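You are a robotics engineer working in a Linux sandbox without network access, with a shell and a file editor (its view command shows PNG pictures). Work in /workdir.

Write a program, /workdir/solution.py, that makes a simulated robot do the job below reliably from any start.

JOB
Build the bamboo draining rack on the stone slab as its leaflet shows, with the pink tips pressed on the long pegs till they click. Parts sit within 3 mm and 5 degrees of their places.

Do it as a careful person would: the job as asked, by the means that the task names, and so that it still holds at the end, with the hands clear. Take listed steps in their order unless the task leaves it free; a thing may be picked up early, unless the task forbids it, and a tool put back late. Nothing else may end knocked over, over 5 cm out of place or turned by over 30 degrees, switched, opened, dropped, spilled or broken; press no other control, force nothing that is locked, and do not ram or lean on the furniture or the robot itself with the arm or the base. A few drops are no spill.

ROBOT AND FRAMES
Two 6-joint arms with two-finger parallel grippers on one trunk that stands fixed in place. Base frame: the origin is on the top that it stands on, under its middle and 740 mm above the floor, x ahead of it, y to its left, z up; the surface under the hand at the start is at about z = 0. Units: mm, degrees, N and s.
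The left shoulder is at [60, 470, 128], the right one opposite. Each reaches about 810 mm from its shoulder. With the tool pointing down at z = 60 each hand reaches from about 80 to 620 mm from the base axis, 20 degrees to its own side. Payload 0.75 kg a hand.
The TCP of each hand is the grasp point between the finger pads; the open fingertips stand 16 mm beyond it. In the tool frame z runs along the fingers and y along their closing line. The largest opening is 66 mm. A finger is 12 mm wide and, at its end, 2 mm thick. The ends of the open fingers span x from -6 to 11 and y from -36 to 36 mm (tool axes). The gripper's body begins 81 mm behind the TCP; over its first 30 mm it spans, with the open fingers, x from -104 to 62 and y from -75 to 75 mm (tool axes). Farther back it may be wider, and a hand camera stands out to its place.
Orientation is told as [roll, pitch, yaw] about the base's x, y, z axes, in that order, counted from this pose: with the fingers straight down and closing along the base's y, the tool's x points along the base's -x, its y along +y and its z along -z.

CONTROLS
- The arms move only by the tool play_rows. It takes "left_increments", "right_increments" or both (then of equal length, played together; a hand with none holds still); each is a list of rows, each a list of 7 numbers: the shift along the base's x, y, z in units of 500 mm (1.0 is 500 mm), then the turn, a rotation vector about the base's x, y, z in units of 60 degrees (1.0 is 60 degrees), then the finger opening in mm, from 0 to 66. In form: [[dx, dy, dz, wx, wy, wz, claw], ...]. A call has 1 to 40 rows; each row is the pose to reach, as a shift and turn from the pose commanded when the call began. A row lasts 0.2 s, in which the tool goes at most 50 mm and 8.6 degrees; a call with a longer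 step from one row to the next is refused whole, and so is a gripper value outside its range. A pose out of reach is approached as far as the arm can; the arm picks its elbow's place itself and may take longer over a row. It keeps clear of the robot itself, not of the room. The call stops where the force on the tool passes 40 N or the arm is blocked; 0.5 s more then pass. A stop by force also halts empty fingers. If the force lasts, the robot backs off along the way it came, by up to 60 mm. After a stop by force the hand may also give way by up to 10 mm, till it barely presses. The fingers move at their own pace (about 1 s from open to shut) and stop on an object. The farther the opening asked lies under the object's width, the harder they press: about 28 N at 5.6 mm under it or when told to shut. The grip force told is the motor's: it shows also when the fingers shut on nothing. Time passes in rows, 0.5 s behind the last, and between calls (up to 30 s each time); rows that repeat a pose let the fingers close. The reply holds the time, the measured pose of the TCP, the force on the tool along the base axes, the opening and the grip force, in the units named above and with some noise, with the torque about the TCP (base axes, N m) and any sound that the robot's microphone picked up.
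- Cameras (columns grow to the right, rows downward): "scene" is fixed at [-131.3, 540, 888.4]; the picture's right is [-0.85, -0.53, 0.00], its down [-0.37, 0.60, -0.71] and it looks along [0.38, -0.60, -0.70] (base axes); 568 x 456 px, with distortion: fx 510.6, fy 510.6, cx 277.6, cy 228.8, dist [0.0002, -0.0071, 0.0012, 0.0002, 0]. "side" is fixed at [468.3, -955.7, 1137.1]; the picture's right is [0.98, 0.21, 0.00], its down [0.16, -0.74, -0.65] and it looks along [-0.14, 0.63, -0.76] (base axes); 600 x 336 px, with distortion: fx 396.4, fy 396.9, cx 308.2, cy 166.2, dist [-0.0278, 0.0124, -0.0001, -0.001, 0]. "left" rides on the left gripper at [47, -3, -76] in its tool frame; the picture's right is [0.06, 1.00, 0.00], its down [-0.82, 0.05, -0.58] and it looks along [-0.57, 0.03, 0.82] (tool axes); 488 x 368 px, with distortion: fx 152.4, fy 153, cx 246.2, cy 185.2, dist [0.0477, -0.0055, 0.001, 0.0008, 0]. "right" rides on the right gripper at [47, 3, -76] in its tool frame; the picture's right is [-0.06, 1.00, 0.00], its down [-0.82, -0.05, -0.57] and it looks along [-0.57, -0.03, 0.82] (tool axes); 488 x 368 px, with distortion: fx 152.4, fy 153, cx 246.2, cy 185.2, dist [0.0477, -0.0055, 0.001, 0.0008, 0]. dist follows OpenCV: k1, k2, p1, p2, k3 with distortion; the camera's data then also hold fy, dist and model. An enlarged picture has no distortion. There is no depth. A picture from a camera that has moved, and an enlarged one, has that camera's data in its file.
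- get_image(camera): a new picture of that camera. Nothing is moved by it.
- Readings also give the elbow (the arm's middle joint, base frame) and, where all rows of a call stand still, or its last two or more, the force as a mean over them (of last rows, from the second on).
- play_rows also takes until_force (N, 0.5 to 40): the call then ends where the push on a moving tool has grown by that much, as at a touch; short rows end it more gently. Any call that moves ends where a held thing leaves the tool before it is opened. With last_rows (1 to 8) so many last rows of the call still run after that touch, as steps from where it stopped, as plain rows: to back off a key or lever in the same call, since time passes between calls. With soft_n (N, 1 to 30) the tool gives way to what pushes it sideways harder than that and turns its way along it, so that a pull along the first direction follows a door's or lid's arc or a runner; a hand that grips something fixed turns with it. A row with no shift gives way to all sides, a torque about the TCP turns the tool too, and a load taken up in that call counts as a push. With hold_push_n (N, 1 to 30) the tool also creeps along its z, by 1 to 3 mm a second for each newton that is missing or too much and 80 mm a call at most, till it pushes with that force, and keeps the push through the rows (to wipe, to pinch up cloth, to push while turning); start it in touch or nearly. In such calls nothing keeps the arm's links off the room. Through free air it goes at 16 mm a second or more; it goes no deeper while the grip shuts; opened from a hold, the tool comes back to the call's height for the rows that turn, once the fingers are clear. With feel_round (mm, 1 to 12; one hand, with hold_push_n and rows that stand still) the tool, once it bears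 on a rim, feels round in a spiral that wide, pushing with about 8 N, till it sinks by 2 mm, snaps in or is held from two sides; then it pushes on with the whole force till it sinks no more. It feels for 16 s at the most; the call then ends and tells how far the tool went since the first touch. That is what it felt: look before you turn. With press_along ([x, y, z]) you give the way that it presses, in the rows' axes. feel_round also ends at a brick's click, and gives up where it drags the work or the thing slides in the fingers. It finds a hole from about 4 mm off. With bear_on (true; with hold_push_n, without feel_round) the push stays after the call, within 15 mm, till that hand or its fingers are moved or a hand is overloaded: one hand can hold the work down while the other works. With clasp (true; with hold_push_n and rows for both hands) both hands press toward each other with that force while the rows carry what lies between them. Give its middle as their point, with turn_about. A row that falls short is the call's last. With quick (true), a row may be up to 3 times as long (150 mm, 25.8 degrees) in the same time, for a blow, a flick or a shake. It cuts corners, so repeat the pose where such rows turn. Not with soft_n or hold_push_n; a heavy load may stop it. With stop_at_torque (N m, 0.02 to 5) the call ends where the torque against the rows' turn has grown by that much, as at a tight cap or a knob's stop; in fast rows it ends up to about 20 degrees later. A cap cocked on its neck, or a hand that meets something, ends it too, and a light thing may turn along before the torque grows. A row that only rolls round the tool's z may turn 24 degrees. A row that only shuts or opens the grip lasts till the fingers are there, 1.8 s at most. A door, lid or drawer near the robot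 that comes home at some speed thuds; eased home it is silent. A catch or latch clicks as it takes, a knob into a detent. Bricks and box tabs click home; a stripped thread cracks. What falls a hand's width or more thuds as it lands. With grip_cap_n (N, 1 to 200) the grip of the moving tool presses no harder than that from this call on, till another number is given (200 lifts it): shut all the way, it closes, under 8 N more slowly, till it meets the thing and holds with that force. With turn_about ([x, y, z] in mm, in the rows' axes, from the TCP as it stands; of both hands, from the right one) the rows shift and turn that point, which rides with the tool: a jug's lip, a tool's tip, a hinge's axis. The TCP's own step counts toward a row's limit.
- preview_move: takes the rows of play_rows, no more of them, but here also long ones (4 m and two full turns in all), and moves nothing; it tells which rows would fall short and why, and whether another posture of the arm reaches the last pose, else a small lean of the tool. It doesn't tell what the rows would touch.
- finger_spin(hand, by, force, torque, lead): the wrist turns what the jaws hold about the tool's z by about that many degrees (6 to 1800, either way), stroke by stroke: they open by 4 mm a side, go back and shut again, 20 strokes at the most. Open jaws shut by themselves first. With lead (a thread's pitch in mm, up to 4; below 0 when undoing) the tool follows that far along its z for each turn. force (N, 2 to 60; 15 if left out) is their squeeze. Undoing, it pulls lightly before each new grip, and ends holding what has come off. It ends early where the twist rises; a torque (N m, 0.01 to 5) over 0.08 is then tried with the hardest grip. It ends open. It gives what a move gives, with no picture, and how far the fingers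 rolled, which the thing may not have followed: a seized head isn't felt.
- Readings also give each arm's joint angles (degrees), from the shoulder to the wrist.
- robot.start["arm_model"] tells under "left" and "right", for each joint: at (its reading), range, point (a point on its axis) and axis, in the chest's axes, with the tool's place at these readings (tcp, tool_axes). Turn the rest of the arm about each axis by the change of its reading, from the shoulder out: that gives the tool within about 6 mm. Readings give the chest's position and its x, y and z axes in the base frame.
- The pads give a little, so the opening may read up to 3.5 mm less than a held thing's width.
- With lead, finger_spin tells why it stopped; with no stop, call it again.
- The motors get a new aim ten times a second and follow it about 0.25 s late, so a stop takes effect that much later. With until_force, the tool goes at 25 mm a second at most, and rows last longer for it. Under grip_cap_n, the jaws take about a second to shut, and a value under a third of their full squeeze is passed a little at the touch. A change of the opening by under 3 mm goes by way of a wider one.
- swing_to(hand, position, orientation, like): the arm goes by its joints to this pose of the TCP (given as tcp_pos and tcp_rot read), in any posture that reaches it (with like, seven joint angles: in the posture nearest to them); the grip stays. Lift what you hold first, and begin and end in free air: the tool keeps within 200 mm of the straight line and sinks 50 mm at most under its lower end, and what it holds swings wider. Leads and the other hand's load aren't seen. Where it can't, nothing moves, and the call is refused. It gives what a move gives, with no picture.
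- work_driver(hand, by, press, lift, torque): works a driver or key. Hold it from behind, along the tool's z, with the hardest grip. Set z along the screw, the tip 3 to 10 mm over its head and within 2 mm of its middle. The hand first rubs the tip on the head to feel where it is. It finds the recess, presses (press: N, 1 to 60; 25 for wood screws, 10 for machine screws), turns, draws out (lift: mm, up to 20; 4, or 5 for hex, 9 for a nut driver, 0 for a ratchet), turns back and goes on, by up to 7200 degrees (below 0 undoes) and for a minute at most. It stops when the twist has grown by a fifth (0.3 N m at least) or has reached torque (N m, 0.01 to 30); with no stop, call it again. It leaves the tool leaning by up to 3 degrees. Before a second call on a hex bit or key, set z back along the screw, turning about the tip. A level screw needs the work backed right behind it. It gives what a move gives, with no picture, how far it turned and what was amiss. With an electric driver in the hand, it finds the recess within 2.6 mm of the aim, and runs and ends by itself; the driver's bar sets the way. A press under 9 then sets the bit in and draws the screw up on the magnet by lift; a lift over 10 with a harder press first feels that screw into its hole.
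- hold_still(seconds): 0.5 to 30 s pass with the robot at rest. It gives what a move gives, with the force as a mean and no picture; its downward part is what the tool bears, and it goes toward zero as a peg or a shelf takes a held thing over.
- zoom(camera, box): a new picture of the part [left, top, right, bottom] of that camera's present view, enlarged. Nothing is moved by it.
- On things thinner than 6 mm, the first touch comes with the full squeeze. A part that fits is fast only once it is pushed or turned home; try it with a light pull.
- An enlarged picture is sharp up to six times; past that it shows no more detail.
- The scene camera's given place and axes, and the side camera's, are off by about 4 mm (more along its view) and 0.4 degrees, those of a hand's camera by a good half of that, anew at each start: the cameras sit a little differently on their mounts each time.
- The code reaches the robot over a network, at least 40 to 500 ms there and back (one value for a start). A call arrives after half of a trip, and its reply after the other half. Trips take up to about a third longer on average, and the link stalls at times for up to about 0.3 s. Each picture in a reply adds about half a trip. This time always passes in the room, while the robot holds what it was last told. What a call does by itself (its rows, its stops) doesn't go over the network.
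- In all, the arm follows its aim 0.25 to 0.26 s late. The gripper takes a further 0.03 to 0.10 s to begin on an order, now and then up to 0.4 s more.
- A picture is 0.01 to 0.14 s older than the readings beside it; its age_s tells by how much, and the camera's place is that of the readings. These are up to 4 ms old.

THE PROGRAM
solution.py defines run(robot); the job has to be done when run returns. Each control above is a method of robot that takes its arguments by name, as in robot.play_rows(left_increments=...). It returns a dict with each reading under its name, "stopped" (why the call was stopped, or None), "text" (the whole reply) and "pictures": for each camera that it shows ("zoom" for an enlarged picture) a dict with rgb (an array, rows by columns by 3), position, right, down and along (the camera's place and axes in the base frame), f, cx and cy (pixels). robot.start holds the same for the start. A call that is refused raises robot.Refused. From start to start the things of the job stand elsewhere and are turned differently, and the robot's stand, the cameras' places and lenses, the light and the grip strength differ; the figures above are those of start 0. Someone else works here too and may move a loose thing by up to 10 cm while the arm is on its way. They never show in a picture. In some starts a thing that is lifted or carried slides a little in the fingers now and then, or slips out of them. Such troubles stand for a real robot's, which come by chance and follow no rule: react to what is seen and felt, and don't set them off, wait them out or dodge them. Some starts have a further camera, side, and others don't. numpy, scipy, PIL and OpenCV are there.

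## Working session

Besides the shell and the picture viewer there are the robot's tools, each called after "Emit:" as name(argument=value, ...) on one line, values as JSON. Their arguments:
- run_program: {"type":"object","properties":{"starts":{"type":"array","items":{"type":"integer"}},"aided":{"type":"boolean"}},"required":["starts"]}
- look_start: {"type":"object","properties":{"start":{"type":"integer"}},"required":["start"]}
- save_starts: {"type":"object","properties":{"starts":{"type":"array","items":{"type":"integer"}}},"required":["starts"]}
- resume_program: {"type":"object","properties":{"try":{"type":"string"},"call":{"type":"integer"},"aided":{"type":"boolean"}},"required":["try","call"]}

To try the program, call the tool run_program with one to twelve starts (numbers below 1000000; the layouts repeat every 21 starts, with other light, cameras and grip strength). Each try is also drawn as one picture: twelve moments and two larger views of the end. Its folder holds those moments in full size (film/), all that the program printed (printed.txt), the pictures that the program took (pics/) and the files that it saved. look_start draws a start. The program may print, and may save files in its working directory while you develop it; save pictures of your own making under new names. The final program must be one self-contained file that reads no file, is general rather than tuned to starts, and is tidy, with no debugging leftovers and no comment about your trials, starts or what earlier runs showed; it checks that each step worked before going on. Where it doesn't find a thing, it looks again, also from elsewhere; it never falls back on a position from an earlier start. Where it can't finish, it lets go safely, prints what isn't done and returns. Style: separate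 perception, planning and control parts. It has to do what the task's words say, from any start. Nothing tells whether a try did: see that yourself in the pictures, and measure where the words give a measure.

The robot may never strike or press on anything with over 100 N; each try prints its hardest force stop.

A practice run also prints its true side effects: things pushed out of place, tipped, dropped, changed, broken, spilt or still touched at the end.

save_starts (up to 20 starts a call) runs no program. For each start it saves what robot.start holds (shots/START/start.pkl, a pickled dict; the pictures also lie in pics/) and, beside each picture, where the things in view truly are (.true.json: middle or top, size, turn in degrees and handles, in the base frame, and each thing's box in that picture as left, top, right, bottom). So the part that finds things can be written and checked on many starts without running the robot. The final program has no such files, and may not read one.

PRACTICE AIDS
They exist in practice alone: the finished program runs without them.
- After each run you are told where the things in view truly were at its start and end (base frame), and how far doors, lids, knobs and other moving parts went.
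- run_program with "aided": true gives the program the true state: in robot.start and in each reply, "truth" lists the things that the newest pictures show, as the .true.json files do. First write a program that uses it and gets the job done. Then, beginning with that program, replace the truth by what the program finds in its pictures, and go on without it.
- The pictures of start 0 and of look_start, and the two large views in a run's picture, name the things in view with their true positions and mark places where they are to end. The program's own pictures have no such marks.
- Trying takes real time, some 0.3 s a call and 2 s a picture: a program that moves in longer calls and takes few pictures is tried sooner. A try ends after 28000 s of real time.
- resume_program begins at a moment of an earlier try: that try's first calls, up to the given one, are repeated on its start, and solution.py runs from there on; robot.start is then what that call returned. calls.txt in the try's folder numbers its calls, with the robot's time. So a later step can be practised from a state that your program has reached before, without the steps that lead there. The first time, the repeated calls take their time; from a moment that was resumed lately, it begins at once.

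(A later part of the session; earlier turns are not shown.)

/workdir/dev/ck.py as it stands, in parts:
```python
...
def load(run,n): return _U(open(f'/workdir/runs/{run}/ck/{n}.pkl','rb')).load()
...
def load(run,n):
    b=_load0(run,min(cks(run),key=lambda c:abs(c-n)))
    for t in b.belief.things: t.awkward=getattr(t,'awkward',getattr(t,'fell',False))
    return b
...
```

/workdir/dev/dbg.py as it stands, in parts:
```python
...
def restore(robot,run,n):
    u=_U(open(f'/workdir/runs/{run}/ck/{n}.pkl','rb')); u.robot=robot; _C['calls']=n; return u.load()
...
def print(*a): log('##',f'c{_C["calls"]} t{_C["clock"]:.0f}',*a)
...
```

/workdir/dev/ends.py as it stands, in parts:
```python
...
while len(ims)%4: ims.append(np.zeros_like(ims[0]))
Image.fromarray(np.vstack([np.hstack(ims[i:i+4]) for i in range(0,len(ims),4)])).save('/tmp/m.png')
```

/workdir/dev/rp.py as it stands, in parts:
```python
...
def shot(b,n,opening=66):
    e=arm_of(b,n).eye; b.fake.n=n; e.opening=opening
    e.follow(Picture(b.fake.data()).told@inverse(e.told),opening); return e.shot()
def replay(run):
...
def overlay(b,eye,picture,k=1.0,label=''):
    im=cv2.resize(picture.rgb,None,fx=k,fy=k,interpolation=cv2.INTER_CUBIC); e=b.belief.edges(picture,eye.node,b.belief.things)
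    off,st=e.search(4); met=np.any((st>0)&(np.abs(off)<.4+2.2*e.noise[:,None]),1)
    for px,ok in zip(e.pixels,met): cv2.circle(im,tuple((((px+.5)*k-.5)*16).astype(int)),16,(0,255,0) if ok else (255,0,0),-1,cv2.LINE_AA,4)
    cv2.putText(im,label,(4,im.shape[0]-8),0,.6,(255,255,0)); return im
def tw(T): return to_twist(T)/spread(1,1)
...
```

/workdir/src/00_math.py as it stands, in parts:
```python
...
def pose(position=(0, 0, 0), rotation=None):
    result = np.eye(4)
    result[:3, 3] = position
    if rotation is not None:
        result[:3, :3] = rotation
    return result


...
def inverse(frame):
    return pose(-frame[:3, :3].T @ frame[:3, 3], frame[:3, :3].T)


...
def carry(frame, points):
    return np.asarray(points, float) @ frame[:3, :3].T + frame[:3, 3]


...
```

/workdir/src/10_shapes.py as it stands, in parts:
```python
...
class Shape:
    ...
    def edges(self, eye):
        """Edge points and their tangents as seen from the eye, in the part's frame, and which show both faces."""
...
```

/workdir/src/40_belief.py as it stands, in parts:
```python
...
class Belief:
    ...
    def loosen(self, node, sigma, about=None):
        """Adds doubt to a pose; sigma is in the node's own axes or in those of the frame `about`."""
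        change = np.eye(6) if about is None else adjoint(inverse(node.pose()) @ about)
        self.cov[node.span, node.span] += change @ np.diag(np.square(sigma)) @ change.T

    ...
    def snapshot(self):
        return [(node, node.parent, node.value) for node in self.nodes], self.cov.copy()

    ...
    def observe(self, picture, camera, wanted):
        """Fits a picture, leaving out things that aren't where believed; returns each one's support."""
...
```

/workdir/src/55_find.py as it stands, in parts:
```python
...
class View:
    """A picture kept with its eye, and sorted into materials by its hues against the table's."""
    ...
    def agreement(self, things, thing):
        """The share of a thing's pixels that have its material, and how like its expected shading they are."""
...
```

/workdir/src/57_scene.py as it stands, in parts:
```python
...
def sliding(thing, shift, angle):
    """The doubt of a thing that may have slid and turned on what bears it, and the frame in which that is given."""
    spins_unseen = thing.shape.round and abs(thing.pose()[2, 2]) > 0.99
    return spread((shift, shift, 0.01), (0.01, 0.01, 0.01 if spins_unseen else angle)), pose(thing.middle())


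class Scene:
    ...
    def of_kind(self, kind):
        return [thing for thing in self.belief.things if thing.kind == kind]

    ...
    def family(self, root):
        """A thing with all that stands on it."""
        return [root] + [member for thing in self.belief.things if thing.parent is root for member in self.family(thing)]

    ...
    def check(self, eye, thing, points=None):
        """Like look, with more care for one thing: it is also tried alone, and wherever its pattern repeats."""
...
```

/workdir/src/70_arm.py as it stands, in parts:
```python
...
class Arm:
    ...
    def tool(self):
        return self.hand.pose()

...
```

```bash
cd /workdir; cat src/65_grasps.py src/60_room.py; cat dev/dbg.py dev/x6.py dev/x7.py
```

```text
# ======================================================================== planning: grasps

# How an upright part is held: fingertip height over its foot, offsets along it, tilts about the closing line (degrees),
# and how many turns leave it looking the same; then the places along its length at which a fallen one is held.
Hold = namedtuple("Hold", "height offsets tilts symmetry stations")
HOLDS = {"rail": Hold(5, (18,), (0, 15, -15), 1, (18, -22, 55, -68, 120, -112, 145, -150)),
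         "bar": Hold(5, (0, 16, -16, 32, -32), (0, 15, 30, -15), 2, (0, 28, -28, 67, -67)),
         "plate": Hold(3.5, (0,), (0, 15, 30, -15), 2, (0, 25, -25, 55, -55)),
         "long peg": Hold(92, (0,), (0, 12, 24, 34), 24, (65, 95, 40, 109, 10)),
         "short peg": Hold(54, (0,), (0, 12, 24, 34), 24, (45, 68, 25, 7)),
         "tip": Hold(4, (0,), (0, 9, 18, 27, 36, -12, -22, -32, -40), 24, (8,)),
         "cup": Hold(78, (0,), (0, 12, 24, 34), 24, (60, 85, 30))}
FINGERTIP = np.array([FINGERTIP_X, 0, FINGERTIP_Z])
ASIDES = (10, -10, 19, -19)
NUDGES = [flat(0, 0, height, spin * DEG) for height in (0, 4) for spin in (0, -5, 5)]
EASY, TIGHT, RISKY, FAR = 9.0, 25.0, 45.0, 1e3
HOVER, PULL = 25.0, 26.0

# A way to move a part: the arm, the tool's pose in the part's frame, the seat and the part's spin in it.
Move = namedtuple("Move", "cost arm thing grasp seat spin")


def leaning(tilt):
    """The tool's rotation when tilted from straight down about its closing line, by degrees."""
    return turn((0, -tilt * DEG, 0)) @ TOOL_DOWN


@cache
def upright_styles(kind):
    """Tool poses in the frame of a part that stands on its foot, each with a dislike."""
    hold = HOLDS[kind]
    return [(pose((offset, 0, hold.height), leaning(tilt)) @ pose(-FINGERTIP), abs(offset) / 25 + (tilt / 26) ** 2 + 0.6 * (tilt < 0))
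            for offset in hold.offsets for tilt in hold.tilts]


@cache
def fallen_styles(kind):
    """Tool poses from all sides in the frame of a part, where it clears the gripper's body, each with a dislike."""
    shape, styles = SHAPES[kind], []
    rolls = (0, 90, 270) if kind in ("rail", "bar") else (0,)
    for (rank, station), tilt, roll in itertools.product(enumerate(HOLDS[kind].stations), range(-170, 181, 10), rolls):
        centre = (0, 0, station) if shape.round else (station, 0, shape.middle[2])
        grasp = pose(centre, turn((roll * DEG, 0, 0)) @ leaning(tilt)) @ pose(UP * shape.size.min() / 4 - FINGERTIP)
        if np.all(np.any(np.abs(carry(grasp, BODY_POINTS) - shape.middle) > shape.size / 2 + 5, 1)):
            styles.append((grasp, 2 + 1.5 * rank + (tilt / 60) ** 2 + 2 * (tilt < 0)))
    return styles


def tipped(shape):
    """The pose in which a round part lies on the table, and any other stands on its end."""
    return pose(UP * shape.size[0] / 2, turn((0, 90 * DEG, 0))) @ pose(-shape.middle)


def girth(shape, grasp):
    """A part's width between the pads."""
    return shape.size[np.argmax(np.abs(grasp[:3, 1]))]


def overhang(shape, frame, grasp):
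    """How far a part at a pose rises above the fingertips that hold it."""
    return carry(frame, outline_points(shape))[:, 2].max() - carry(frame @ grasp, FINGERTIP)[2]


def opening_for(terrain, tool, width):
    """The widest of a few openings round a width for which the fingers have room."""
    openings = np.minimum(width + np.array([20, 15, 10]), WIDE_OPEN)
    room = [np.count_nonzero(terrain.depths(carry(tool, gripper_points(opening)))[:2] < 1) for opening in openings]
    return float(openings[np.argmax(room)])


def view_pose(arm, bearing, radius, tilt, height):
    """A tool pose by its bearing toward the middle of the table (degrees), its radius from the shoulder and its tilt."""
    swung = flat(*arm.chain.shoulder[:2], height, -np.sign(arm.chain.shoulder[1]) * bearing * DEG)
    return swung @ pose((radius, 0, 0), leaning(tilt))


@cache
def outline_points(shape):
    """Points round a part, in its own frame."""
    return box_points(shape.low, shape.high, 12)


def moving_points(arm):
    """Points round the gripper and what it holds, in tool axes, with room for that to slide down a little."""
    if arm.held is None:
        return gripper_points(arm.grip)
    load = carry(arm.held.value, outline_points(arm.held.shape))
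    return np.vstack([gripper_points(arm.width()), load, load - 12 * UP @ arm.tool()[:3, :3]])


def awkwardness(chain, tool):
    """Nought for an easy posture, FAR for one that the arm can't hold steadily."""
    if tool[2, 2] > -0.4 or abs(tool[2, 1]) > 0.6:
        return FAR
    stretch, wrist = chain.stretch(tool), tool[:3, 3] - chain.hand * tool[:3, 2] - chain.shoulder
    if stretch > 0.965 or np.hypot(*wrist[:2]) < 120:
        return FAR
    q = chain.joints(tool)
    if chain.margin(q) < 4 * DEG or q[4] < 18 * DEG or abs(q[3]) > 100 * DEG:
        return FAR
    near = intrusion(chain, raised(tool, PULL / 2), PULL / 2) if stretch < 0.7 else -np.inf
    return ((max(0, stretch - 0.88) / 0.045) ** 2 + max(0, 1 - chain.margin(q) / (20 * DEG)) + 0.4 * abs(q[3]) + 0.1 * abs(q[5])
            + 20 * tool[2, 1] ** 2 + (max(0, near + 6) / 6) ** 2 + FAR * (near > 8))


class Grasps:
    """The ways in which an arm may hold a part: tool poses in its frame, by style and by spin about its axis."""

    def __init__(self, arm, thing):
        self.arm, self.thing, count = arm, thing, max(HOLDS[thing.kind].symmetry, 2)
        self.spins = np.arange(count) * 2 * np.pi / count
        styles = upright_styles(thing.kind) * thing.upright() + fallen_styles(thing.kind) * (thing.awkward or not thing.upright())
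        if arm.held is thing:
            styles = [(inverse(thing.value), 0)]
        self.dislikes = np.array([dislike for _, dislike in styles])
        self.poses = [[flat(0, 0, 0, spin) @ grasp for spin in self.spins] for grasp, _ in styles]

    def least(self, costs):
        return np.min(costs + self.dislikes[:, None])

    def join(self, first, last, goal):
        """The cheapest move from the cost tables of its two ends."""
        total = first[:, :, None] + last[:, None, :] + self.dislikes[:, None, None]
        if HOLDS[self.thing.kind].symmetry == 1:
            total = total + FAR * (1 - np.eye(len(self.spins)))
        style, start, end = np.unravel_index(np.argmin(total), total.shape)
        return Move(total[style, start, end], self.arm, self.thing, self.poses[style][start], goal, self.spins[end] - self.spins[start])


class Planner:
    """Chooses arms, grasps and resting places."""

    def __init__(self, arms, scene):
        self.arms, self.scene, self.shunned = arms, scene, []
        self.fixtures = [column(0, 0, 54, 0, 70), column(0, 0, 24, 0, 300)]
        for arm in arms:
            x, y, _ = arm.chain.shoulder
            self.fixtures += [column(x, y, 108, 0, 14), column(x, y, 68, 0, 85), column(x, y, 54, 0, 165)]

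    def terrain(self, without=None):
        things = [thing for thing in self.scene.belief.things if thing is not without]
        solids = self.fixtures + [solid for thing in things for solid in solids_of(thing)]
        return Terrain(solids, self.scene.clutter())

    def uncovered(self, seats):
        """The seats over which no fallen part lies."""
        fallen = [thing for thing in self.scene.belief.things if thing.awkward and thing.parent is None]
        terrain = Terrain([solid for thing in fallen for solid in solids_of(thing)], 0)
        return [seat for seat in seats if terrain.depths(carry(seat.pose(), outline_points(SHAPES[seat.kind])))[0] <= 0]

    def shun(self, arm, tool, penalty):
        """Makes a tool pose that didn't work out, and those like it, dearer."""
        self.shunned.append((arm, tool, penalty))

    def penalty(self, arm, tool):
        return sum(penalty for other, failed, penalty in self.shunned
                   if other is arm and np.linalg.norm((tool - failed)[:3, 3]) < 12 and np.abs(tool - failed)[:3, :3].max() < 0.23)

    def cost(self, arm, terrain, thing, frame, grasp, aside=0):
        """The cost of a grasp of a part at a pose, with the jaws' middle that far aside of the part's."""
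        tool = frame @ grasp @ pose((0, aside, 0))
        cost = awkwardness(arm.chain, tool) + abs(aside) / 8
        if cost >= FAR:
            return FAR
        gripper = gripper_points(min(girth(thing.shape, grasp) + 2 * abs(aside) + 10, WIDE_OPEN))
        points = carry(tool, gripper)
        if np.linalg.norm(frame[:2, 3] - arm.chain.shoulder[:2]) < 165:
            points = np.vstack([points, carry(attainable(arm.chain, tool, 2 * PULL), gripper)])
        lift = terrain.lift(np.vstack([points, carry(frame, outline_points(thing.shape))]))
        short = max(arm.chain.stretch(raised(tool, max(lift, overhang(thing.shape, frame, grasp) + HOVER))) - 0.96, 0)
        return cost + terrain.crowding(points) + (short / 0.015) ** 2 + self.penalty(arm, tool)

    def entry(self, arm, terrain, thing, grasp):
        """The cost of taking a grasp, and the tool's pose for it: a loose tip slides to the middle as the jaws shut."""
        best = (self.cost(arm, terrain, thing, thing.pose(), grasp), grasp)
        if thing.kind == "tip" and best[0] > 2:
            nudges = NUDGES if thing.awkward and best[0] < FAR else NUDGES[:1]
            for nudge, aside in itertools.product(nudges, ASIDES):
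                cost = self.cost(arm, terrain, thing, thing.pose(), nudge @ grasp, aside)
                best = min(best, (cost, nudge @ grasp @ flat(0, aside)), key=lambda option: option[0])
        return best

    def costs(self, grasps, terrain, frame):
        """The cost of each grasp of a part at a pose."""
        return np.array([[self.cost(grasps.arm, terrain, grasps.thing, frame, grasp) for grasp in row] for row in grasps.poses])

    def first_costs(self, grasps, terrain):
        """The cost of taking each grasp where the part is now; in the hand, only the present one is to be had."""
        if grasps.arm.held is grasps.thing:
            return np.where(grasps.spins == 0, 0, FAR)[None]
        return np.array([[self.entry(grasps.arm, terrain, grasps.thing, grasp)[0] for grasp in row] for row in grasps.poses])

    def pick_grasp(self, move):
        """The tool's pose in the part's frame before the jaws shut."""
        return self.entry(move.arm, self.terrain(move.thing), move.thing, move.grasp)[1]

    def able(self, thing):
        """The arms that may move a part."""
        return [arm for arm in self.arms if arm.held is thing] or self.arms

    def moves(self, things, seats):
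        """For each seat, the best move there of each of the things by each arm, cheapest first."""
        found = [[] for _ in seats]
        starts = [self.terrain(thing) for thing in things]
        around = starts[0] if len(things) == 1 else self.terrain()
        for arm in self.able(things[0]):
            ends = [self.costs(Grasps(arm, things[0]), around, seat.pose()) for seat in seats]
            for thing, terrain in zip(things, starts):
                grasps = Grasps(arm, thing)
                first = self.first_costs(grasps, terrain)
                for options, seat, last in zip(found, seats, ends):
                    options.append(grasps.join(first, last, seat))
        return [sorted(options, key=lambda move: move.cost) for options in found]

    def rests(self, terrain, shape, rest, arms, spins):
        """Free poses on the table for a part that rests in a given way, those first that the arms reach best."""
        spots = np.mgrid[90:560:20, -440:441:20].reshape(2, -1).T
        distances = np.linalg.norm(spots[:, None] - [arm.chain.shoulder[:2] for arm in arms], axis=2)
        for x, y in spots[np.argsort(np.abs(distances - 380).max(1))][:400]:
            for yaw in range(0, 360 // min(spins, 12), 30):
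                frame = flat(x, y, 0, yaw * DEG) @ rest
                depths = terrain.depths(carry(frame, outline_points(shape)))
                if depths[-2] < 1:
                    yield frame, 1.5 * (depths[-1] > 1)

    def clearing(self, arm):
        """A free place on the table to which an arm can take the part that it holds without tilting it, if there is one."""
        thing, terrain, level = arm.held, self.terrain(arm.held), pose(rotation=arm.held.pose()[:3, :3])
        rest = raised(level, -carry(level, outline_points(thing.shape))[:, 2].min())
        places = [(cramped + self.cost(arm, terrain, thing, frame, inverse(thing.value)), Seat(thing.kind, None, frame, 0))
                  for frame, cramped in itertools.islice(self.rests(terrain, thing.shape, rest, [arm], 1), 120)]
        return min(places, key=lambda place: place[0], default=(FAR, None))[1]

    def detour(self, thing, seat, rest):
        """The best move to a free place on the table, to rest there in a given way, at the cost of going on to the seat as well."""
        terrain, resting = self.terrain(thing), Thing(thing.kind, rest)
        givers = [(grasps, self.first_costs(grasps, terrain)) for grasps in (Grasps(arm, thing) for arm in self.able(thing))]
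        takers = [(grasps, self.costs(grasps, terrain, seat.pose())) for grasps in (Grasps(arm, resting) for arm in self.arms)]
        pairs = [(giver.least(first) + taker.least(last), giver, first, taker, last) for giver, first in givers for taker, last in takers]
        best, spins = Move(FAR, *[None] * 5), HOLDS[thing.kind].symmetry if resting.upright() else 1
        for least, giver, first, taker, last in sorted(pairs, key=lambda pair: pair[0]):
            if least + EASY > min(best.cost, RISKY + EASY):
                break
            for frame, cramped in itertools.islice(self.rests(terrain, thing.shape, rest, (giver.arm, taker.arm), spins), 30):
                move = giver.join(first, self.costs(giver, terrain, frame), Seat(thing.kind, None, frame, 0))
                if move.cost < best.cost:
                    onward = taker.join(self.costs(taker, terrain, frame), last, seat)
                    best = min(best, move._replace(cost=move.cost + onward.cost + cramped), key=lambda option: option.cost)
        return best

    def next_move(self, things, seats):
        """The move to make next; a part that fell goes first, unless it is hemmed in."""
        groups = [[thing] for thing in things if thing.awkward] + [[thing for thing in things if not thing.awkward]]
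        return min((self.best_move(group, seats) for group in groups if group), key=lambda move: move.cost - 20 * move.thing.awkward)

    def best_move(self, things, seats):
        """A move to the seat that has the fewest easy ones, or by way of the table if it has none."""
        options, awkward = self.moves(things, seats), things[0].awkward
        easy = [0 if awkward else sum(move.cost < EASY for move in moves) for moves in options]
        index = min(range(len(seats)), key=lambda i: (easy[i] == 0, easy[i], -options[i][0].cost * (1 if easy[i] else -1)))
        move = options[index][0]._replace(cost=options[index][0].cost + 25 * things[0].doubtful)
< truncated lines 263-316 >
..., 24, -80), 14),
                         box_points((-42, -42, -230), (42, 42, -134), 28)])


def gripper_points(opening):
    finger = FINGER_POINTS + (0, opening / 2, 0)
    return np.vstack([finger, finger * (1, -1, 1), BODY_POINTS])


def raised(frame, height):
    return pose(UP * height) @ frame


# The radius, by height, that the robot keeps clear of the open gripper round an arm's base.
BASE_HEIGHTS, BASE_RADII = (55, 76, 89, 92, 165, 200), (90, 132, 132, 60, 60, 0)
OPEN_GRIPPER = gripper_points(WIDE_OPEN)


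def intrusion(chain, tool, leeway=0):
    """How far the gripper, up to the leeway higher or lower, reaches into the space round the arm's base."""
    points = carry(tool, OPEN_GRIPPER)
    heights = np.clip(np.mean(BASE_HEIGHTS[1:3]), points[:, 2] - leeway, points[:, 2] + leeway)
    return np.max(np.interp(heights, BASE_HEIGHTS, BASE_RADII) - np.linalg.norm(points[:, :2] - chain.shoulder[:2], axis=1))


def attainable(chain, tool, lift=0):
    """A pose raised by the lift, and moved level till it is neither too near the arm's base nor too far from it."""
    tool, outward = raised(tool, lift), unit((tool[:3, 3] - chain.shoulder) * (1, 1, 0))
    for _ in range(2):
        tool = pose(outward * max(intrusion(chain, tool, np.clip(lift, 0, 20)) + 8, 0)) @ tool
    return chain.within_reach(tool)


class Terrain:
    """The height of everything on the table, on a grid, grown sideways by several margins."""

    MARGINS, WEIGHTS = (3, 6, 9, 15, 24), np.array([20, 5, 2, 0.7, 0.3])

    def __init__(self, solids, clutter):
        height = np.maximum(height_map(solids), clutter)
        self.grown = np.array([cv2.dilate(height, disc(margin / CELL)) for margin in self.MARGINS])

    def depths(self, points):
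        """For each margin, how far the lowest of the points lies under the terrain."""
        rows, columns = cells_of(points)
        return np.max(self.grown[:, rows, columns] - points[:, 2], 1)

    def crowding(self, points):
        """Nought where the points have room, more as they come near things or into them."""
        return float(self.WEIGHTS @ np.clip(self.depths(points) / 12, 0, 3))

    def lift(self, points):
        """How far the points have to rise to pass well over everything."""
        return float(self.depths(points)[-1]) + 16


def route(arm, terrain, points, goal):
    """True tool poses to a goal: straight up, across above everything, straight down."""
    start = arm.tool()
    first, last = arm.joints_for(start), arm.joints_for(goal)
    sweep = np.linalg.norm(carry(goal, points) - carry(start, points), axis=1).max()
    count = int(max(sweep / 36, np.abs(last - first).max() / (7 * DEG))) + 1
    tools = [start] + [arm.tool_at(first + (last - first) * i / count) for i in range(1, count)] + [goal]
    for _ in range(2):
        level = min(max(tool[2, 3] + terrain.lift(carry(tool, points)) for tool in tools), HIGHEST)
        tools = [attainable(arm.chain, tool, max(level - tool[2, 3], 0)) for tool in tools]
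    return rise(arm, start, tools[0][2, 3]) + tools + rise(arm, goal, tools[-1][2, 3])[::-1] + [goal]


def rise(arm, tool, level):
    """Poses from just above the tool's up to a level, in steps that start gently."""
    height = level - tool[2, 3]
    steps = [step for step in (6, 16, 32, 52, 74, 98, 125, 160, 200, 240, 280) if step < height] + [height] * int(height > 3)
    return [attainable(arm.chain, tool, step) for step in steps]

import pickle,os,time,traceback,io
np.set_printoptions(precision=2,suppress=True,linewidth=170)
_LOG=open('log.txt','w',buffering=1); _N=[0]; _C={'calls':0,'clock':0,'truth':None,'B':None}
def log(*a): _LOG.write(" ".join(map(str,a))+"\n")
def tw(T): return to_twist(T)/spread(1,1)
def truth_of(things):
    out=[];pegs=[]
    for t in things:
        n=t['name'];c=t['centre'];y=t['yaw']*DEG
        kind={'drip slab':'slab','notched rail':'rail','cross bar':'bar','cup plate':'plate','chopstick cup':'cup','peg tip':'tip'}.get(n,n)
        if kind not in SHAPES: continue
        if kind in('bar','plate'): y+=np.pi/2
        out.append([kind,flat(c[0],c[1],t['foot_top_z'][0],y)])
        if 'peg' in kind: pegs.append((c[0],c[1],y))
    if len(pegs)==8:
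        m=np.mean(pegs,0); out.append(['holder',flat(m[0],m[1],0,m[2]+np.pi/2)])
    return out
_STD=('clock','left','right','chest')
class Count:
    def __init__(s,r): s.r=r; s.start=r.start; s.Refused=r.Refused
    def __getattr__(s,n):
        def f(**k):
            r=getattr(s.r,n)(**k); _C['calls']+=1; _C['clock']=r.get('clock',_C['clock'])
            if r.get('truth') and n!='play_rows': _C['truth']=r['truth']
            if n=='preview_move': _C['pv']=[v for k,v in r.items() if 'short' in k]
            if n in('play_rows','swing_to'):
                extra=[l for l in r['text'].split('\n') if l and (not l.startswith(_STD) or 'reach' in l or 'short' in l) and not l.startswith('stops so far')]
                if extra or r['stopped']: log('   !!',_C['calls'],r['stopped'],extra)
            return r
        return f
_obs=Eye.observe
def _observe(self,picture,things,*a,**k):
    if _C.get('quiet'): return _obs(self,picture,things)
    things=list(things); t=time.process_time(); r=_obs(self,picture,things,*a,**k); t=time.process_time()-t
    _N[0]=_C['calls']; k=1.3
    im=cv2.resize(picture.rgb,None,fx=k,fy=k,interpolation=cv2.INTER_CUBIC)
    m=cv2.resize(picture.hidden,None,fx=k,fy=k,interpolation=cv2.INTER_NEAREST)>0
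    im[m,2]=np.minimum(im[m,2].astype(int)+60,255)
    things=[x for x in things if x in self.belief.things]
    e=self.belief.edges(picture,self.node,things) if things else []
    if len(e):
        off,st=e.search(4); met=np.any((st>0)&(np.abs(off)<.4+2.2*e.noise[:,None]),1)
        for px,ok in zip(e.pixels,met): cv2.circle(im,tuple((((px+.5)*k-.5)*16).astype(int)),16,(0,255,0) if ok else (255,0,0),-1,cv2.LINE_AA,4)
    cv2.putText(im,str(_N[0]),(4,im.shape[0]-8),0,.6,(255,255,0))
    os.makedirs('ov',exist_ok=True); cv2.imwrite(f'ov/{_N[0]:03}.jpg',im[...,::-1])
    short={'long peg':'L','short peg':'S'}
    log(f'    look {_N[0]} {self.name[0]} f{picture.focal[0]:.0f} {t:.1f}s',' '.join(f'{short.get(x.kind,x.kind[:2])}{min(9,int(v*10))}' for x,v in r.items()))
    return r
Eye.observe=_observe
def _true_err(thing):
    if not _C['truth']: return ''
    c=carry(thing.pose(),thing.shape.middle); best=None
    for t in _C['truth']:
        if {'drip slab':'slab','notched rail':'rail','cross bar':'bar','cup plate':'plate','chopstick cup':'cup','peg tip':'tip'}.get(t['name'],t['name'])==thing.kind:
            d=np.array(t['centre'][:2])-c[:2]
            if best is None or np.hypot(*d)<np.hypot(*best[0]): best=(d,t['foot_top_z'])
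    return '' if best is None else f'true-belief {best[0]} z{best[1]}'
def _state():
    b=_C['B']; arm=b.busy
    if arm is None: return ''
    s=f'w{arm.width():.1f} F{np.round(arm.reply.get(arm.side+"_mean force",arm.reply[arm.side+"_wrist_force"]))}'
    if arm.held and _C.get('seat'): s+=f' err{tw(inverse(_C["seat"].pose())@arm.held.pose())}'
    else: s+=f' off{(arm.tool()[:3,3]-arm.tool_at(arm.aim)[:3,3])}'
    return s
def _wrap(cls,name,before=None,after=None):
    raw=cls.__dict__[name]; static=isinstance(raw,staticmethod); f=raw.__func__ if static else raw
    def g(*a,**k):
        if before: before(*a,**k)
        r=f(*a,**k)
        if after: after(r,*a,**k)
        return r
    setattr(cls,name,staticmethod(g) if static else g)
def _mv(m): return f'{m.arm.side} {m.thing.kind} at {m.thing.pose()[:3,3].round()} cost {m.cost:.1f} tilt {np.arccos(-m.grasp[2,2])/DEG:.0f} yaw {yaw_of(m.thing.pose()@m.grasp@pose(rotation=TOOL_DOWN))/DEG:.0f} spin {m.spin/DEG:.0f}'
_wrap(Planner,'pick_grasp',lambda s,m:_C.update(move=m))
_wrap(Builder,'pick',lambda s,a,t,g:(_C.update(seat=None),log(f'PICK c{_C["calls"]} t{_C["clock"]:.0f}',_mv(_C['move']),f'aside {carry(inverse(g),t.shape.middle)[1]:.0f} at {carry(g,FINGERTIP).round()} tool {(t.pose()@g)[2,:3]}')),lambda r,s,a,t,g:log('  held',tw(t.value@g),_state()))
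_wrap(Builder,'line_up',lambda s,a,seat:(_C.update(seat=seat),log(' INSERT',seat.frame[:3,3],f'stretch {a.chain.stretch(a.tool()):.2f}',_state())))
_wrap(Builder,'insert',None,lambda r,s,a,seat:log('  inserted',r,_state(),'tool',(a.held.pose()-seat.pose())[:3,3]@a.tool()[:3,:3]))
_wrap(Builder,'examine',None,lambda r,s,p:log(' EXAMINED',p.middle(),p.pose()[:3,2],p.doubtful))
_wrap(Builder,'release',None,lambda r,*a:log('  released'))
_wrap(Builder,'set_down',lambda s,a,f:log(' SETDOWN',f.frame[:3,3],yaw_of(f.frame)/DEG))
_wrap(Builder,'lower',None,lambda r,arm,g,a,b,p:log(f'   lower {b}',_state()))
_wrap(Builder,'feel_round',None,lambda r,*a:log('   feel',_state()))
_wrap(Arm,'glide',None,lambda r,*a,**k:log('   glide',_state(),'dq',(a[0].aim-a[0].linkage.q)/DEG))
def _played(r,arm,j):
    if _C.get('pressing'): log('   press',_state(),(arm.aim-arm.linkage.q)/DEG)
_wrap(Arm,'play',None,_played)
_wrap(Builder,'press',lambda *a:_C.update(pressing=1),lambda *a:_C.update(pressing=0))
_put=Belief.put
def _put2(self,node,parent,value,*a,**k):
    if parent is not None and node.parent is parent and isinstance(parent,Thing): log('  RESULT',node.kind,tw(inverse(value)@node.value),_true_err(node))
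    _put(self,node,parent,value,*a,**k)
Belief.put=_put2
class _P(pickle.Pickler):
    def persistent_id(s,o):
        if isinstance(o,Count): return ('robot',0)
        if isinstance(o,np.ndarray) and o.ndim==3 and o.size>3e5: return ('none',0)
        if isinstance(o,Shape): return ('shape',[k for k,v in SHAPES.items() if v is o][0])
        if isinstance(o,type) and globals().get(o.__name__) is o: return ('cls',o.__name__)
class _U(pickle.Unpickler):
    def persistent_load(s,p): return {'none':lambda:None,'robot':lambda:s.robot,'shape':lambda:SHAPES[p[1]],'cls':lambda:globals()[p[1]]}[p[0]]()
def checkpoint(b,*a):
    os.makedirs('ck',exist_ok=True)
    for e in [a.eye for a in b.arms]+b.eyes: e.wide.maps={}
    for arm in b.arms: arm.reply={k:v for k,v in arm.reply.items() if k!='pictures'}
    with open(f'ck/{_C["calls"]}.pkl','wb') as f: _P(f).dump(b)
    log(f'== checkpoint {_C["calls"]} {a[0]}')
def restore(robot,run,n):
    u=_U(open(f'/workdir/runs/{run}/ck/{n}.pkl','rb')); u.robot=robot; _C['calls']=n; return u.load()
_wrap(Builder,'advance',checkpoint)
_wrap(Scene,'merit',lambda *a:_C.update(quiet=1),lambda r,s,root,f,v,fl:_C.update(quiet=0) or log('   merit',root.kind,root.middle(),root.pose()[2,:3] if fl else '',r))
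_wrap(Builder,'seek',lambda s,t:log('SEEK',t.kind,t.pose()[:3,3],_truths(t.kind)),lambda r,s,t:log(' FOUND',t.middle(),t.pose()[2,:3],_truths(t.kind)))
def _surveyed(r,b):
    log('SURVEYED missing',b.scene.missing(COUNTS)); im=cv2.applyColorMap(np.clip(b.planner.terrain().grown[0],0,255).astype(np.uint8),cv2.COLORMAP_JET); cv2.imwrite('terrain.png',im[::-1,::-1])
_wrap(Builder,'survey',None,_surveyed)

_NAMES={'slab':'drip slab','rail':'notched rail','bar':'cross bar','plate':'cup plate','cup':'chopstick cup','tip':'peg tip','holder':'short peg'}
def _truths(kind): return [(t['centre'],t['yaw'],t['tilt']) for t in _C['truth'] or [] if t['name']==_NAMES.get(kind,kind)]
_print=print
def print(*a): log('##',f'c{_C["calls"]} t{_C["clock"]:.0f}',*a)
_wrap(Builder,'recover',lambda s,t:log('  recover',_state()))
_wrap(Arm,'reaches',None,lambda r,s,t:r or log('   BARRED',s.side,t[:3,3],_C.get('pv')))
_wrap(Builder,'sight_held',lambda s,a,*k:_C.update(was=a.held.value),lambda r,s,a,p,sl:log(f'   SIGHT{len(sl)} {a.held.kind} {r[0]:.2f} slid',tw(_C['was']@pose(inverse(_C['was'])[:3,3])@inverse(a.held.value@pose(inverse(_C['was'])[:3,3])))))
def summary(b): _print('open:',b.undone(),_C['calls'],round(_C['clock']))
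_sf=seats_for
def seats_for(kind,scene): return scene.__dict__.setdefault('seats',{}).setdefault(kind,_sf(kind,scene))

RESUME=None
STOP=0
class _Stop(BaseException): pass
def _maybe(b,*a):
    _C['n']=_C.get('n',0)+1
    if STOP and _C['n']>STOP: raise _Stop()
_wrap(Builder,'advance',_maybe)
_run,_Builder=run,Builder
def _builder(robot):
    b=_C['B']=restore(robot,*RESUME) if RESUME else _Builder(robot)
    if RESUME: Builder.survey=lambda s:None
    return b
def run(robot):
    robot=Count(robot); b=_builder(robot)
    try:
        try: b.survey(); b.build()
        except (Trouble,Stuck) as reason: _print('giving up:',reason); b.recover(f'giving up {reason}')
        b.finish()
    except _Stop: pass
    except Exception: log(traceback.format_exc()); _print(traceback.format_exc()[-100:])
    summary(b)

# drop harness
import zlib
CHANCE={'rail':.35,'bar':.5,'plate':.3,'long peg':.8,'tip':.8,'short peg':.8,'cup':.7}
_D={}
_travel=Builder.travel
def _dropping(self,arm,goal):
    if 'rng' not in _D:
        _D['rng']=rng=np.random.default_rng(zlib.crc32(self.eyes[0].wide.told.tobytes()))
        _D['plan']={k:int(rng.integers(STEPS[k])) for k,p in CHANCE.items() if rng.random()<p}; log('PLAN',_D['plan'])
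    t=arm.held
    if t is None or _D['plan'].get(t.kind)!=sum(x.built for x in self.scene.of_kind(t.kind)): return _travel(self,arm,goal)
    del _D['plan'][t.kind]
    ts=route(arm,self.planner.terrain(t),moving_points(arm),attainable(arm.chain,goal))
    n=max(3,int(len(ts)*_D['rng'].uniform(.25,.95)))
    cs=arm.commands_for([arm.joints_for(x) for x in ts[:n]])
    if len(cs)>30: arm.play([arm.joints_for(x) for x in ts[:n-4]]); cs=arm.commands_for([arm.joints_for(x) for x in ts[n-4:n]])
    rows=arm.rows_to(cs+cs[-1:]*2)
    for r in rows[-5:]: r[6]=min(66,arm.width()+14)
    arm.held=None
    with suppress(Trouble): arm.send(arm.robot.play_rows,cs[-1],**{arm.side+'_increments':rows})
    arm.anchor(arm.linkage.q); log('DROP',t.kind,f'c{_C["calls"]}',t.middle()); arm.held=t; arm.set_grip(0)
    raise Trouble('not dropped')
Builder.travel=_dropping
_frames=Search.frames
def _frames2(s,views,region):
    t=time.process_time(); r=_frames(s,views,region); _D['views']=views
    log('   frames',f'{time.process_time()-t:.1f}s',*[f'{f[:3,3].round()}{f[:3,0].round(1)}' for f in r[:3]]); return r
Search.frames=_frames2
_seek=Builder.seek
def _seek2(b,t):
    _D['views']=[]; was=t.pose(); c=_C['calls']
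    try: _seek(b,t)
    finally:
        import copy
        vs=[]
        for v in _D['views']:
            p=copy.copy(v.picture); p.maps={}; p.rgb=cv2.imencode('.png',p.rgb)[1].tobytes(); p.smooth=p.tones=None; vs.append((v.eye,p,v.stance,v.table))
        for e in [a.eye for a in b.arms]+b.eyes: e.wide.maps={}
        for arm in b.arms: arm.reply={k:v for k,v in arm.reply.items() if k!='pictures'}
        os.makedirs('seek',exist_ok=True)
        with open(f'seek/{c}.pkl','wb') as f: _P(f).dump((b,t,was,vs,_truths(t.kind)))
Builder.seek=_seek2
_step=Builder.step
def _step2(b,kind):
    try: _step(b,kind)
    except Stuck as e:
        log('STUCK',kind,e); _print('stuck',kind,e)
        if kind in('rail','bar') or any(a.held for a in b.arms): raise
        for t in b.belief.things: t.astray=False
Builder.step=_step2
```

```bash
cd /workdir; cat dev/sk.py; cat > /tmp/r94b.py <<'E'
exec(open('/workdir/dev/rp.py').read())
def chk(b,e,n,op,thing):
    p=shot(b,n,op); e.shot=lambda box=None:p; r=b.scene.check(e,thing); del e.shot; return r,p
b=replay('039_start94'); e=b.arms[0].eye; r=b.scene.of_kind('rail')[0]
for x in b.scene.of_kind('rail'): print(tw(x.pose()).round())
p=shot(b,96,42); a=overlay(b,e,p,1.6,'before')
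s,p=chk(b,e,96,42,r); print(s.get(r),tw(r.pose()).round())
v=View(e,p); print(v.agreement(b.belief.things,r))
ed=b.belief.edges(p,e.node,[r]); print(len(ed))
c=overlay(b,e,p,1.6,'after')
cv2.imwrite('/tmp/m.png',np.hstack([a,c])[...,::-1])
E
python3 /tmp/r94b.py
```

```text
exec(open('/workdir/dev/lib.py').read())
class _U(pickle.Unpickler):
    def persistent_load(s,p): return {'none':lambda:None,'robot':lambda:None,'shape':lambda:SHAPES[p[1]],'cls':lambda:globals()[p[1]]}[p[0]]()
def load(f):
    b,t,was,vs,tr=_U(open(f,'rb')).load(); views=[]
    for eye,p,stance,table in vs:
        p.rgb=cv2.imdecode(np.frombuffer(p.rgb,np.uint8),1); p.smooth=cv2.GaussianBlur(p.rgb.astype(np.float32),(0,0),.7); p.tones=tone(p.smooth)
        with eye.back_at(stance): views.append(View(eye,p,table))
    return b,t,was,views,tr
def cases(run,kind=None):
    import re
    out=[]
    for d in sorted(glob.glob(f'/workdir/runs/{run}_start*'),key=lambda d:int(d.split('start')[-1])):
        kinds=re.findall(r'^SEEK ([a-z ]+) \[',open(d+'/log.txt').read(),re.M)
        for k,f in zip(kinds,sorted(glob.glob(d+'/seek/*.pkl'),key=lambda f:int(f.split('/')[-1][:-4]))):
            if kind in (None,k): out.append((d.split('start')[-1]+'/'+f.split('/')[-1][:-4],k,f))
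    return out
def draw(b,t,v,size=260,crop=True,label=''):
    im=v.picture.rgb; px=v.pixels(carry(t.pose(),box_points(t.shape.low,t.shape.high,1e3)))[0]
    c=(px.min(0)+px.max(0))/2; h=min(max(np.ptp(px,axis=0).max()*.6,25),250)
    if not crop: c,h=v.picture.size/2,v.picture.size[0]/2
    k=size/2/h; M=np.array([[k,0,size/2-k*c[0]],[0,k,size/2-k*c[1]]]); im=cv2.warpAffine(im,M,(size,size if crop else size*3//4+0),flags=cv2.INTER_CUBIC) if crop else cv2.resize(im,None,fx=k,fy=k,interpolation=cv2.INTER_AREA)
    if not crop: M=np.array([[k,0,0],[0,k,0]])
    snap=b.belief.snapshot()
    with v.eye.back_at(v.stance): e=b.belief.edges(v.picture,v.eye.node,[t])
    b.belief.restore(snap)
    if len(e):
        off,st=e.search(4); met=np.any((st>0)&(np.abs(off)<.4+2.2*e.noise[:,None]),1)
        for p,ok in zip(e.pixels@M[:,:2].T+M[:,2],met): cv2.circle(im,tuple((p*16).astype(int)),14,(0,255,0) if ok else (255,0,0),-1,cv2.LINE_AA,4)
    cv2.putText(im,label,(2,12),0,.45,(255,255,0)); return im
def _old(b):
    if 'clutter' in b.scene.__dict__: b.scene.strangers=b.scene.__dict__.pop('clutter')
    for t in b.belief.things: t.awkward=getattr(t,'awkward',getattr(t,'fell',False))
_load1=load
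def load(*a):
    r=_load1(*a); _old(r[0] if isinstance(r,tuple) else r); return r
[ 467. -165.   -0.    0.   -0.  -91.]
[ 413. -171.    0.    0.    0.  -88.]
0.9456210869311795 [ 470. -252.   -0.    0.   -0.   88.]
(0.9814453125, 0.2382117360830307)
115
```

View /tmp/m.png

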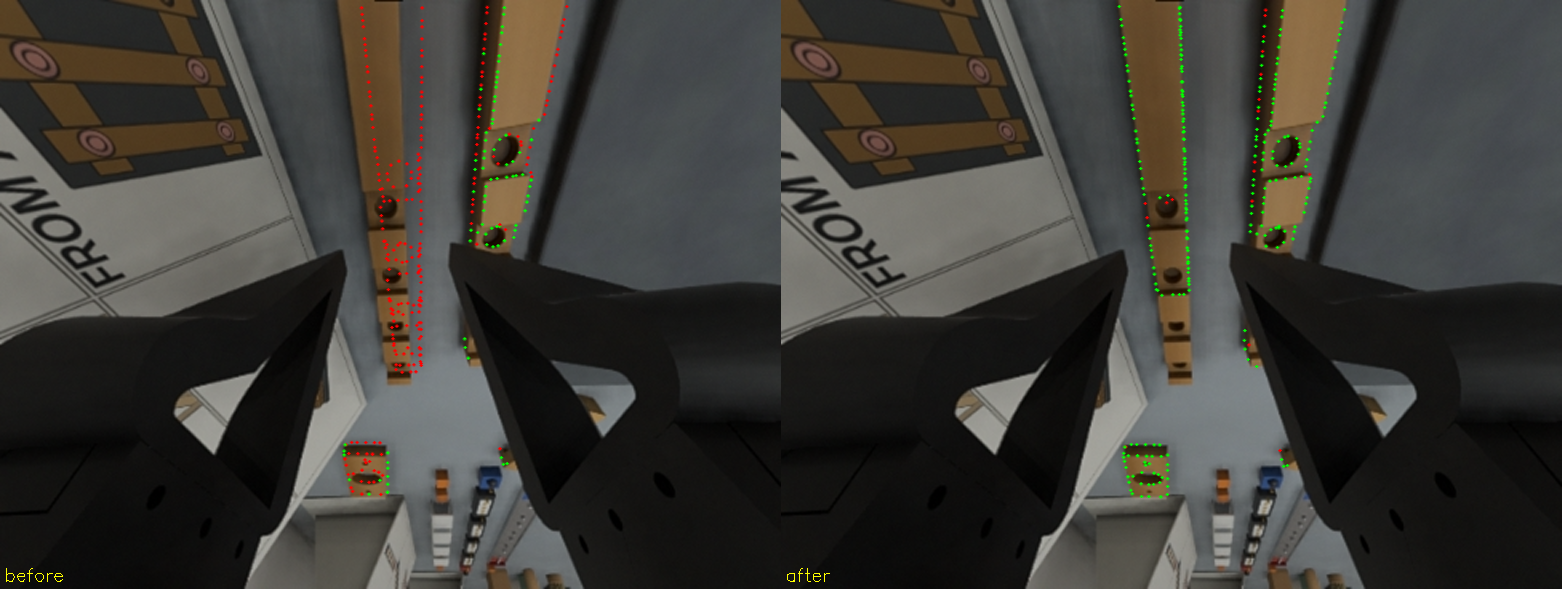

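```bash
cd /workdir; ls shots; cat /tmp/pl.py; sed -n 60,110p runs/039_start94/calls.txt | cut -c1-150
```

```text
0
1
10
11
12
13
14
15
16
17
18
19
2
20
3
4
5
6
7
74
75
76
77
78
79
8
80
81
82
86
87
89
9
90
94
import sys,os,json,numpy as np
d=f'/workdir/runs/{sys.argv[1]}/pics/'; a,z=int(sys.argv[2]),int(sys.argv[3]); out=[]
for f in sorted(os.listdir(d),key=lambda f:int(f.split('_')[0])):
    if f.endswith('.json') and 'true' not in f and a<=int(f.split('_')[0])<=z:
        n,k=f[:-5].split('_')
        out.append(f"{n}{k[0]}"+('' if k=='zoom' else str(np.round(json.load(open(d+f))['position']).astype(int).tolist()).replace(' ','')))
print(' '.join(out))
60 100.4 s swing_to
61 100.6 s get_image
62 101.0 s zoom
63 107.2 s play_rows
64 108.1 s swing_to
65 108.3 s get_image
66 108.7 s zoom
67 113.5 s play_rows
68 114.4 s swing_to
69 114.6 s get_image
70 115.0 s zoom
71 119.2 s play_rows
72 120.1 s swing_to
73 120.3 s get_image
74 120.7 s zoom
75 124.3 s preview_move
76 124.5 s preview_move
77 129.8 s play_rows
78 130.7 s swing_to
79 130.9 s get_image
80 131.9 s zoom
81 133.2 s swing_to
82 136.5 s play_rows
83 137.5 s swing_to
84 137.7 s get_image
85 138.2 s zoom
86 139.8 s preview_move
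87 140.1 s preview_move
88 142.9 s play_rows
89 143.8 s swing_to
90 144.1 s get_image
91 144.6 s zoom
92 148.6 s play_rows
93 151.8 s play_rows
94 154.9 s play_rows
95 158.9 s play_rows
96 160.3 s play_rows
97 163.4 s play_rows
98 164.3 s swing_to
99 164.6 s get_image
100 164.9 s zoom
101 167.2 s play_rows
102 168.2 s swing_to
103 168.4 s get_image
104 168.7 s zoom
105 172.7 s play_rows
106 172.9 s zoom
107 176.2 s play_rows
108 179.4 s play_rows
109 186.3 s play_rows
110 189.2 s play_rows
```

Emit:
save_starts(starts=[84,85,88,91,92,93])

```text
shots/84: start.pkl, pics/000_scene.true.json, pics/000_right.true.json, pics/000_left.true.json, pics/000_side.true.json
shots/85: start.pkl, pics/000_scene.true.json, pics/000_right.true.json, pics/000_left.true.json, pics/000_side.true.json
shots/88: start.pkl, pics/000_scene.true.json, pics/000_right.true.json, pics/000_left.true.json, pics/000_side.true.json
shots/91: start.pkl, pics/000_scene.true.json, pics/000_right.true.json, pics/000_left.true.json, pics/000_side.true.json
shots/92: start.pkl, pics/000_scene.true.json, pics/000_right.true.json, pics/000_left.true.json, pics/000_side.true.json
shots/93: start.pkl, pics/000_scene.true.json, pics/000_right.true.json, pics/000_left.true.json, pics/000_side.true.json
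```

```bash
cd /workdir; cat > /tmp/alias.py <<'E'
exec(open('/workdir/dev/rp.py').read())
import sys
def trials(b,e,p,thing):
    e.observe(p,b.belief.things); v=View(e,p); before=b.belief.snapshot(); out=[]
    for repeat in REPEATS[thing.kind]:
        thing.value=thing.value@repeat; b.belief.loosen(thing,*sliding(thing,1.5,.5))
        f=e.observe(p,b.scene.family(thing)); ag=v.agreement(b.belief.things,thing) or (0,0)
        out.append(((f.get(thing,0)+np.mean(list(f.values()) or [0]))/2,*ag)); b.belief.restore(before)
    return np.array(out)
for run in sys.argv[1:]:
    b=replay(run); f=b.fake; seen={}
    for n in sorted(f.names):
        if f.names[n] not in('left','right') or n<55 or n>330: continue
        f.n=n; d=json.load(open(f.dir+f'{n:03}_{f.names[n]}.json')); e=b.arms[f.names[n]=='left'].eye
        R=np.array([d['right'],d['down'],d['along']]).T; tool=pose(d['position'],R)@inverse(e.told)
        for r in b.scene.of_kind('rail'):
            if r not in seen and np.linalg.norm(tool[:2,3]-carry(r.pose(),np.array([18,0,0]))[:2])<28 and tool[2,3]<110:
                seen[r]=n; p=shot(b,n,42); b.belief.loosen(r,*sliding(r,1.2,.5)); t=trials(b,e,p,r)
                m=t[:,0]+.5*t[:,2]; i=1+m[1:].argmax(); j=1+t[1:,0].argmax()
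                print(run,n,'own',t[0].round(2),'best',i,t[i].round(2),'bysup',j,t[j].round(2),flush=True)
E
(python3 /tmp/alias.py 035_start{74,75,76,77,78,79,80,81,82,20} > /tmp/a1.txt 2>&1 &) ; timeout 560 python3 /tmp/alias.py 039_start{84,85,86,87,88,89,90,91,92,93,94} > /tmp/a2.txt 2>&1; cat /tmp/a1.txt /tmp/a2.txt
```

```text
035_start74 97 own [0.69 0.99 0.44] best 1 [0.97 0.99 0.67] bysup 1 [0.97 0.99 0.67]
035_start75 130 own [1.   0.98 0.67] best 9 [0.6  0.98 0.68] bysup 2 [0.61 0.94 0.62]
035_start76 128 own [0.98 0.99 0.69] best 9 [0.62 0.99 0.7 ] bysup 2 [0.63 0.95 0.63]
035_start78 132 own [0.92 0.99 0.66] best 1 [0.58 0.93 0.65] bysup 1 [0.58 0.93 0.65]
035_start79 125 own [0.91 0.99 0.73] best 9 [0.59 1.   0.7 ] bysup 2 [0.61 0.95 0.66]
035_start80 127 own [0.89 0.99 0.65] best 2 [0.63 0.94 0.61] bysup 2 [0.63 0.94 0.61]
035_start82 109 own [1.   0.99 0.76] best 9 [0.51 0.98 0.71] bysup 2 [0.53 0.95 0.66]
035_start20 131 own [1.   0.99 0.65] best 2 [0.62 0.94 0.61] bysup 2 [0.62 0.94 0.61]
039_start85 94 own [0.85 0.99 0.64] best 9 [0.58 0.99 0.66] bysup 2 [0.61 0.95 0.6 ]
039_start86 119 own [0.94 0.99 0.64] best 9 [0.59 0.99 0.71] bysup 2 [0.6  0.95 0.61]
039_start87 174 own [0.95 0.99 0.62] best 9 [0.61 0.99 0.64] bysup 2 [0.62 0.95 0.59]
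039_start87 208 own [0.97 0.99 0.74] best 9 [0.56 0.99 0.73] bysup 3 [0.6  0.99 0.5 ]
039_start90 94 own [ 0.01  0.06 -0.12] best 4 [ 0.    0.08 -0.  ] bysup 3 [ 0.04  0.07 -0.15]
039_start91 128 own [0.83 0.95 0.68] best 1 [0.48 0.96 0.52] bysup 3 [0.56 0.94 0.31]
039_start92 132 own [0.96 0.99 0.63] best 2 [0.62 0.95 0.59] bysup 2 [0.62 0.95 0.59]
```

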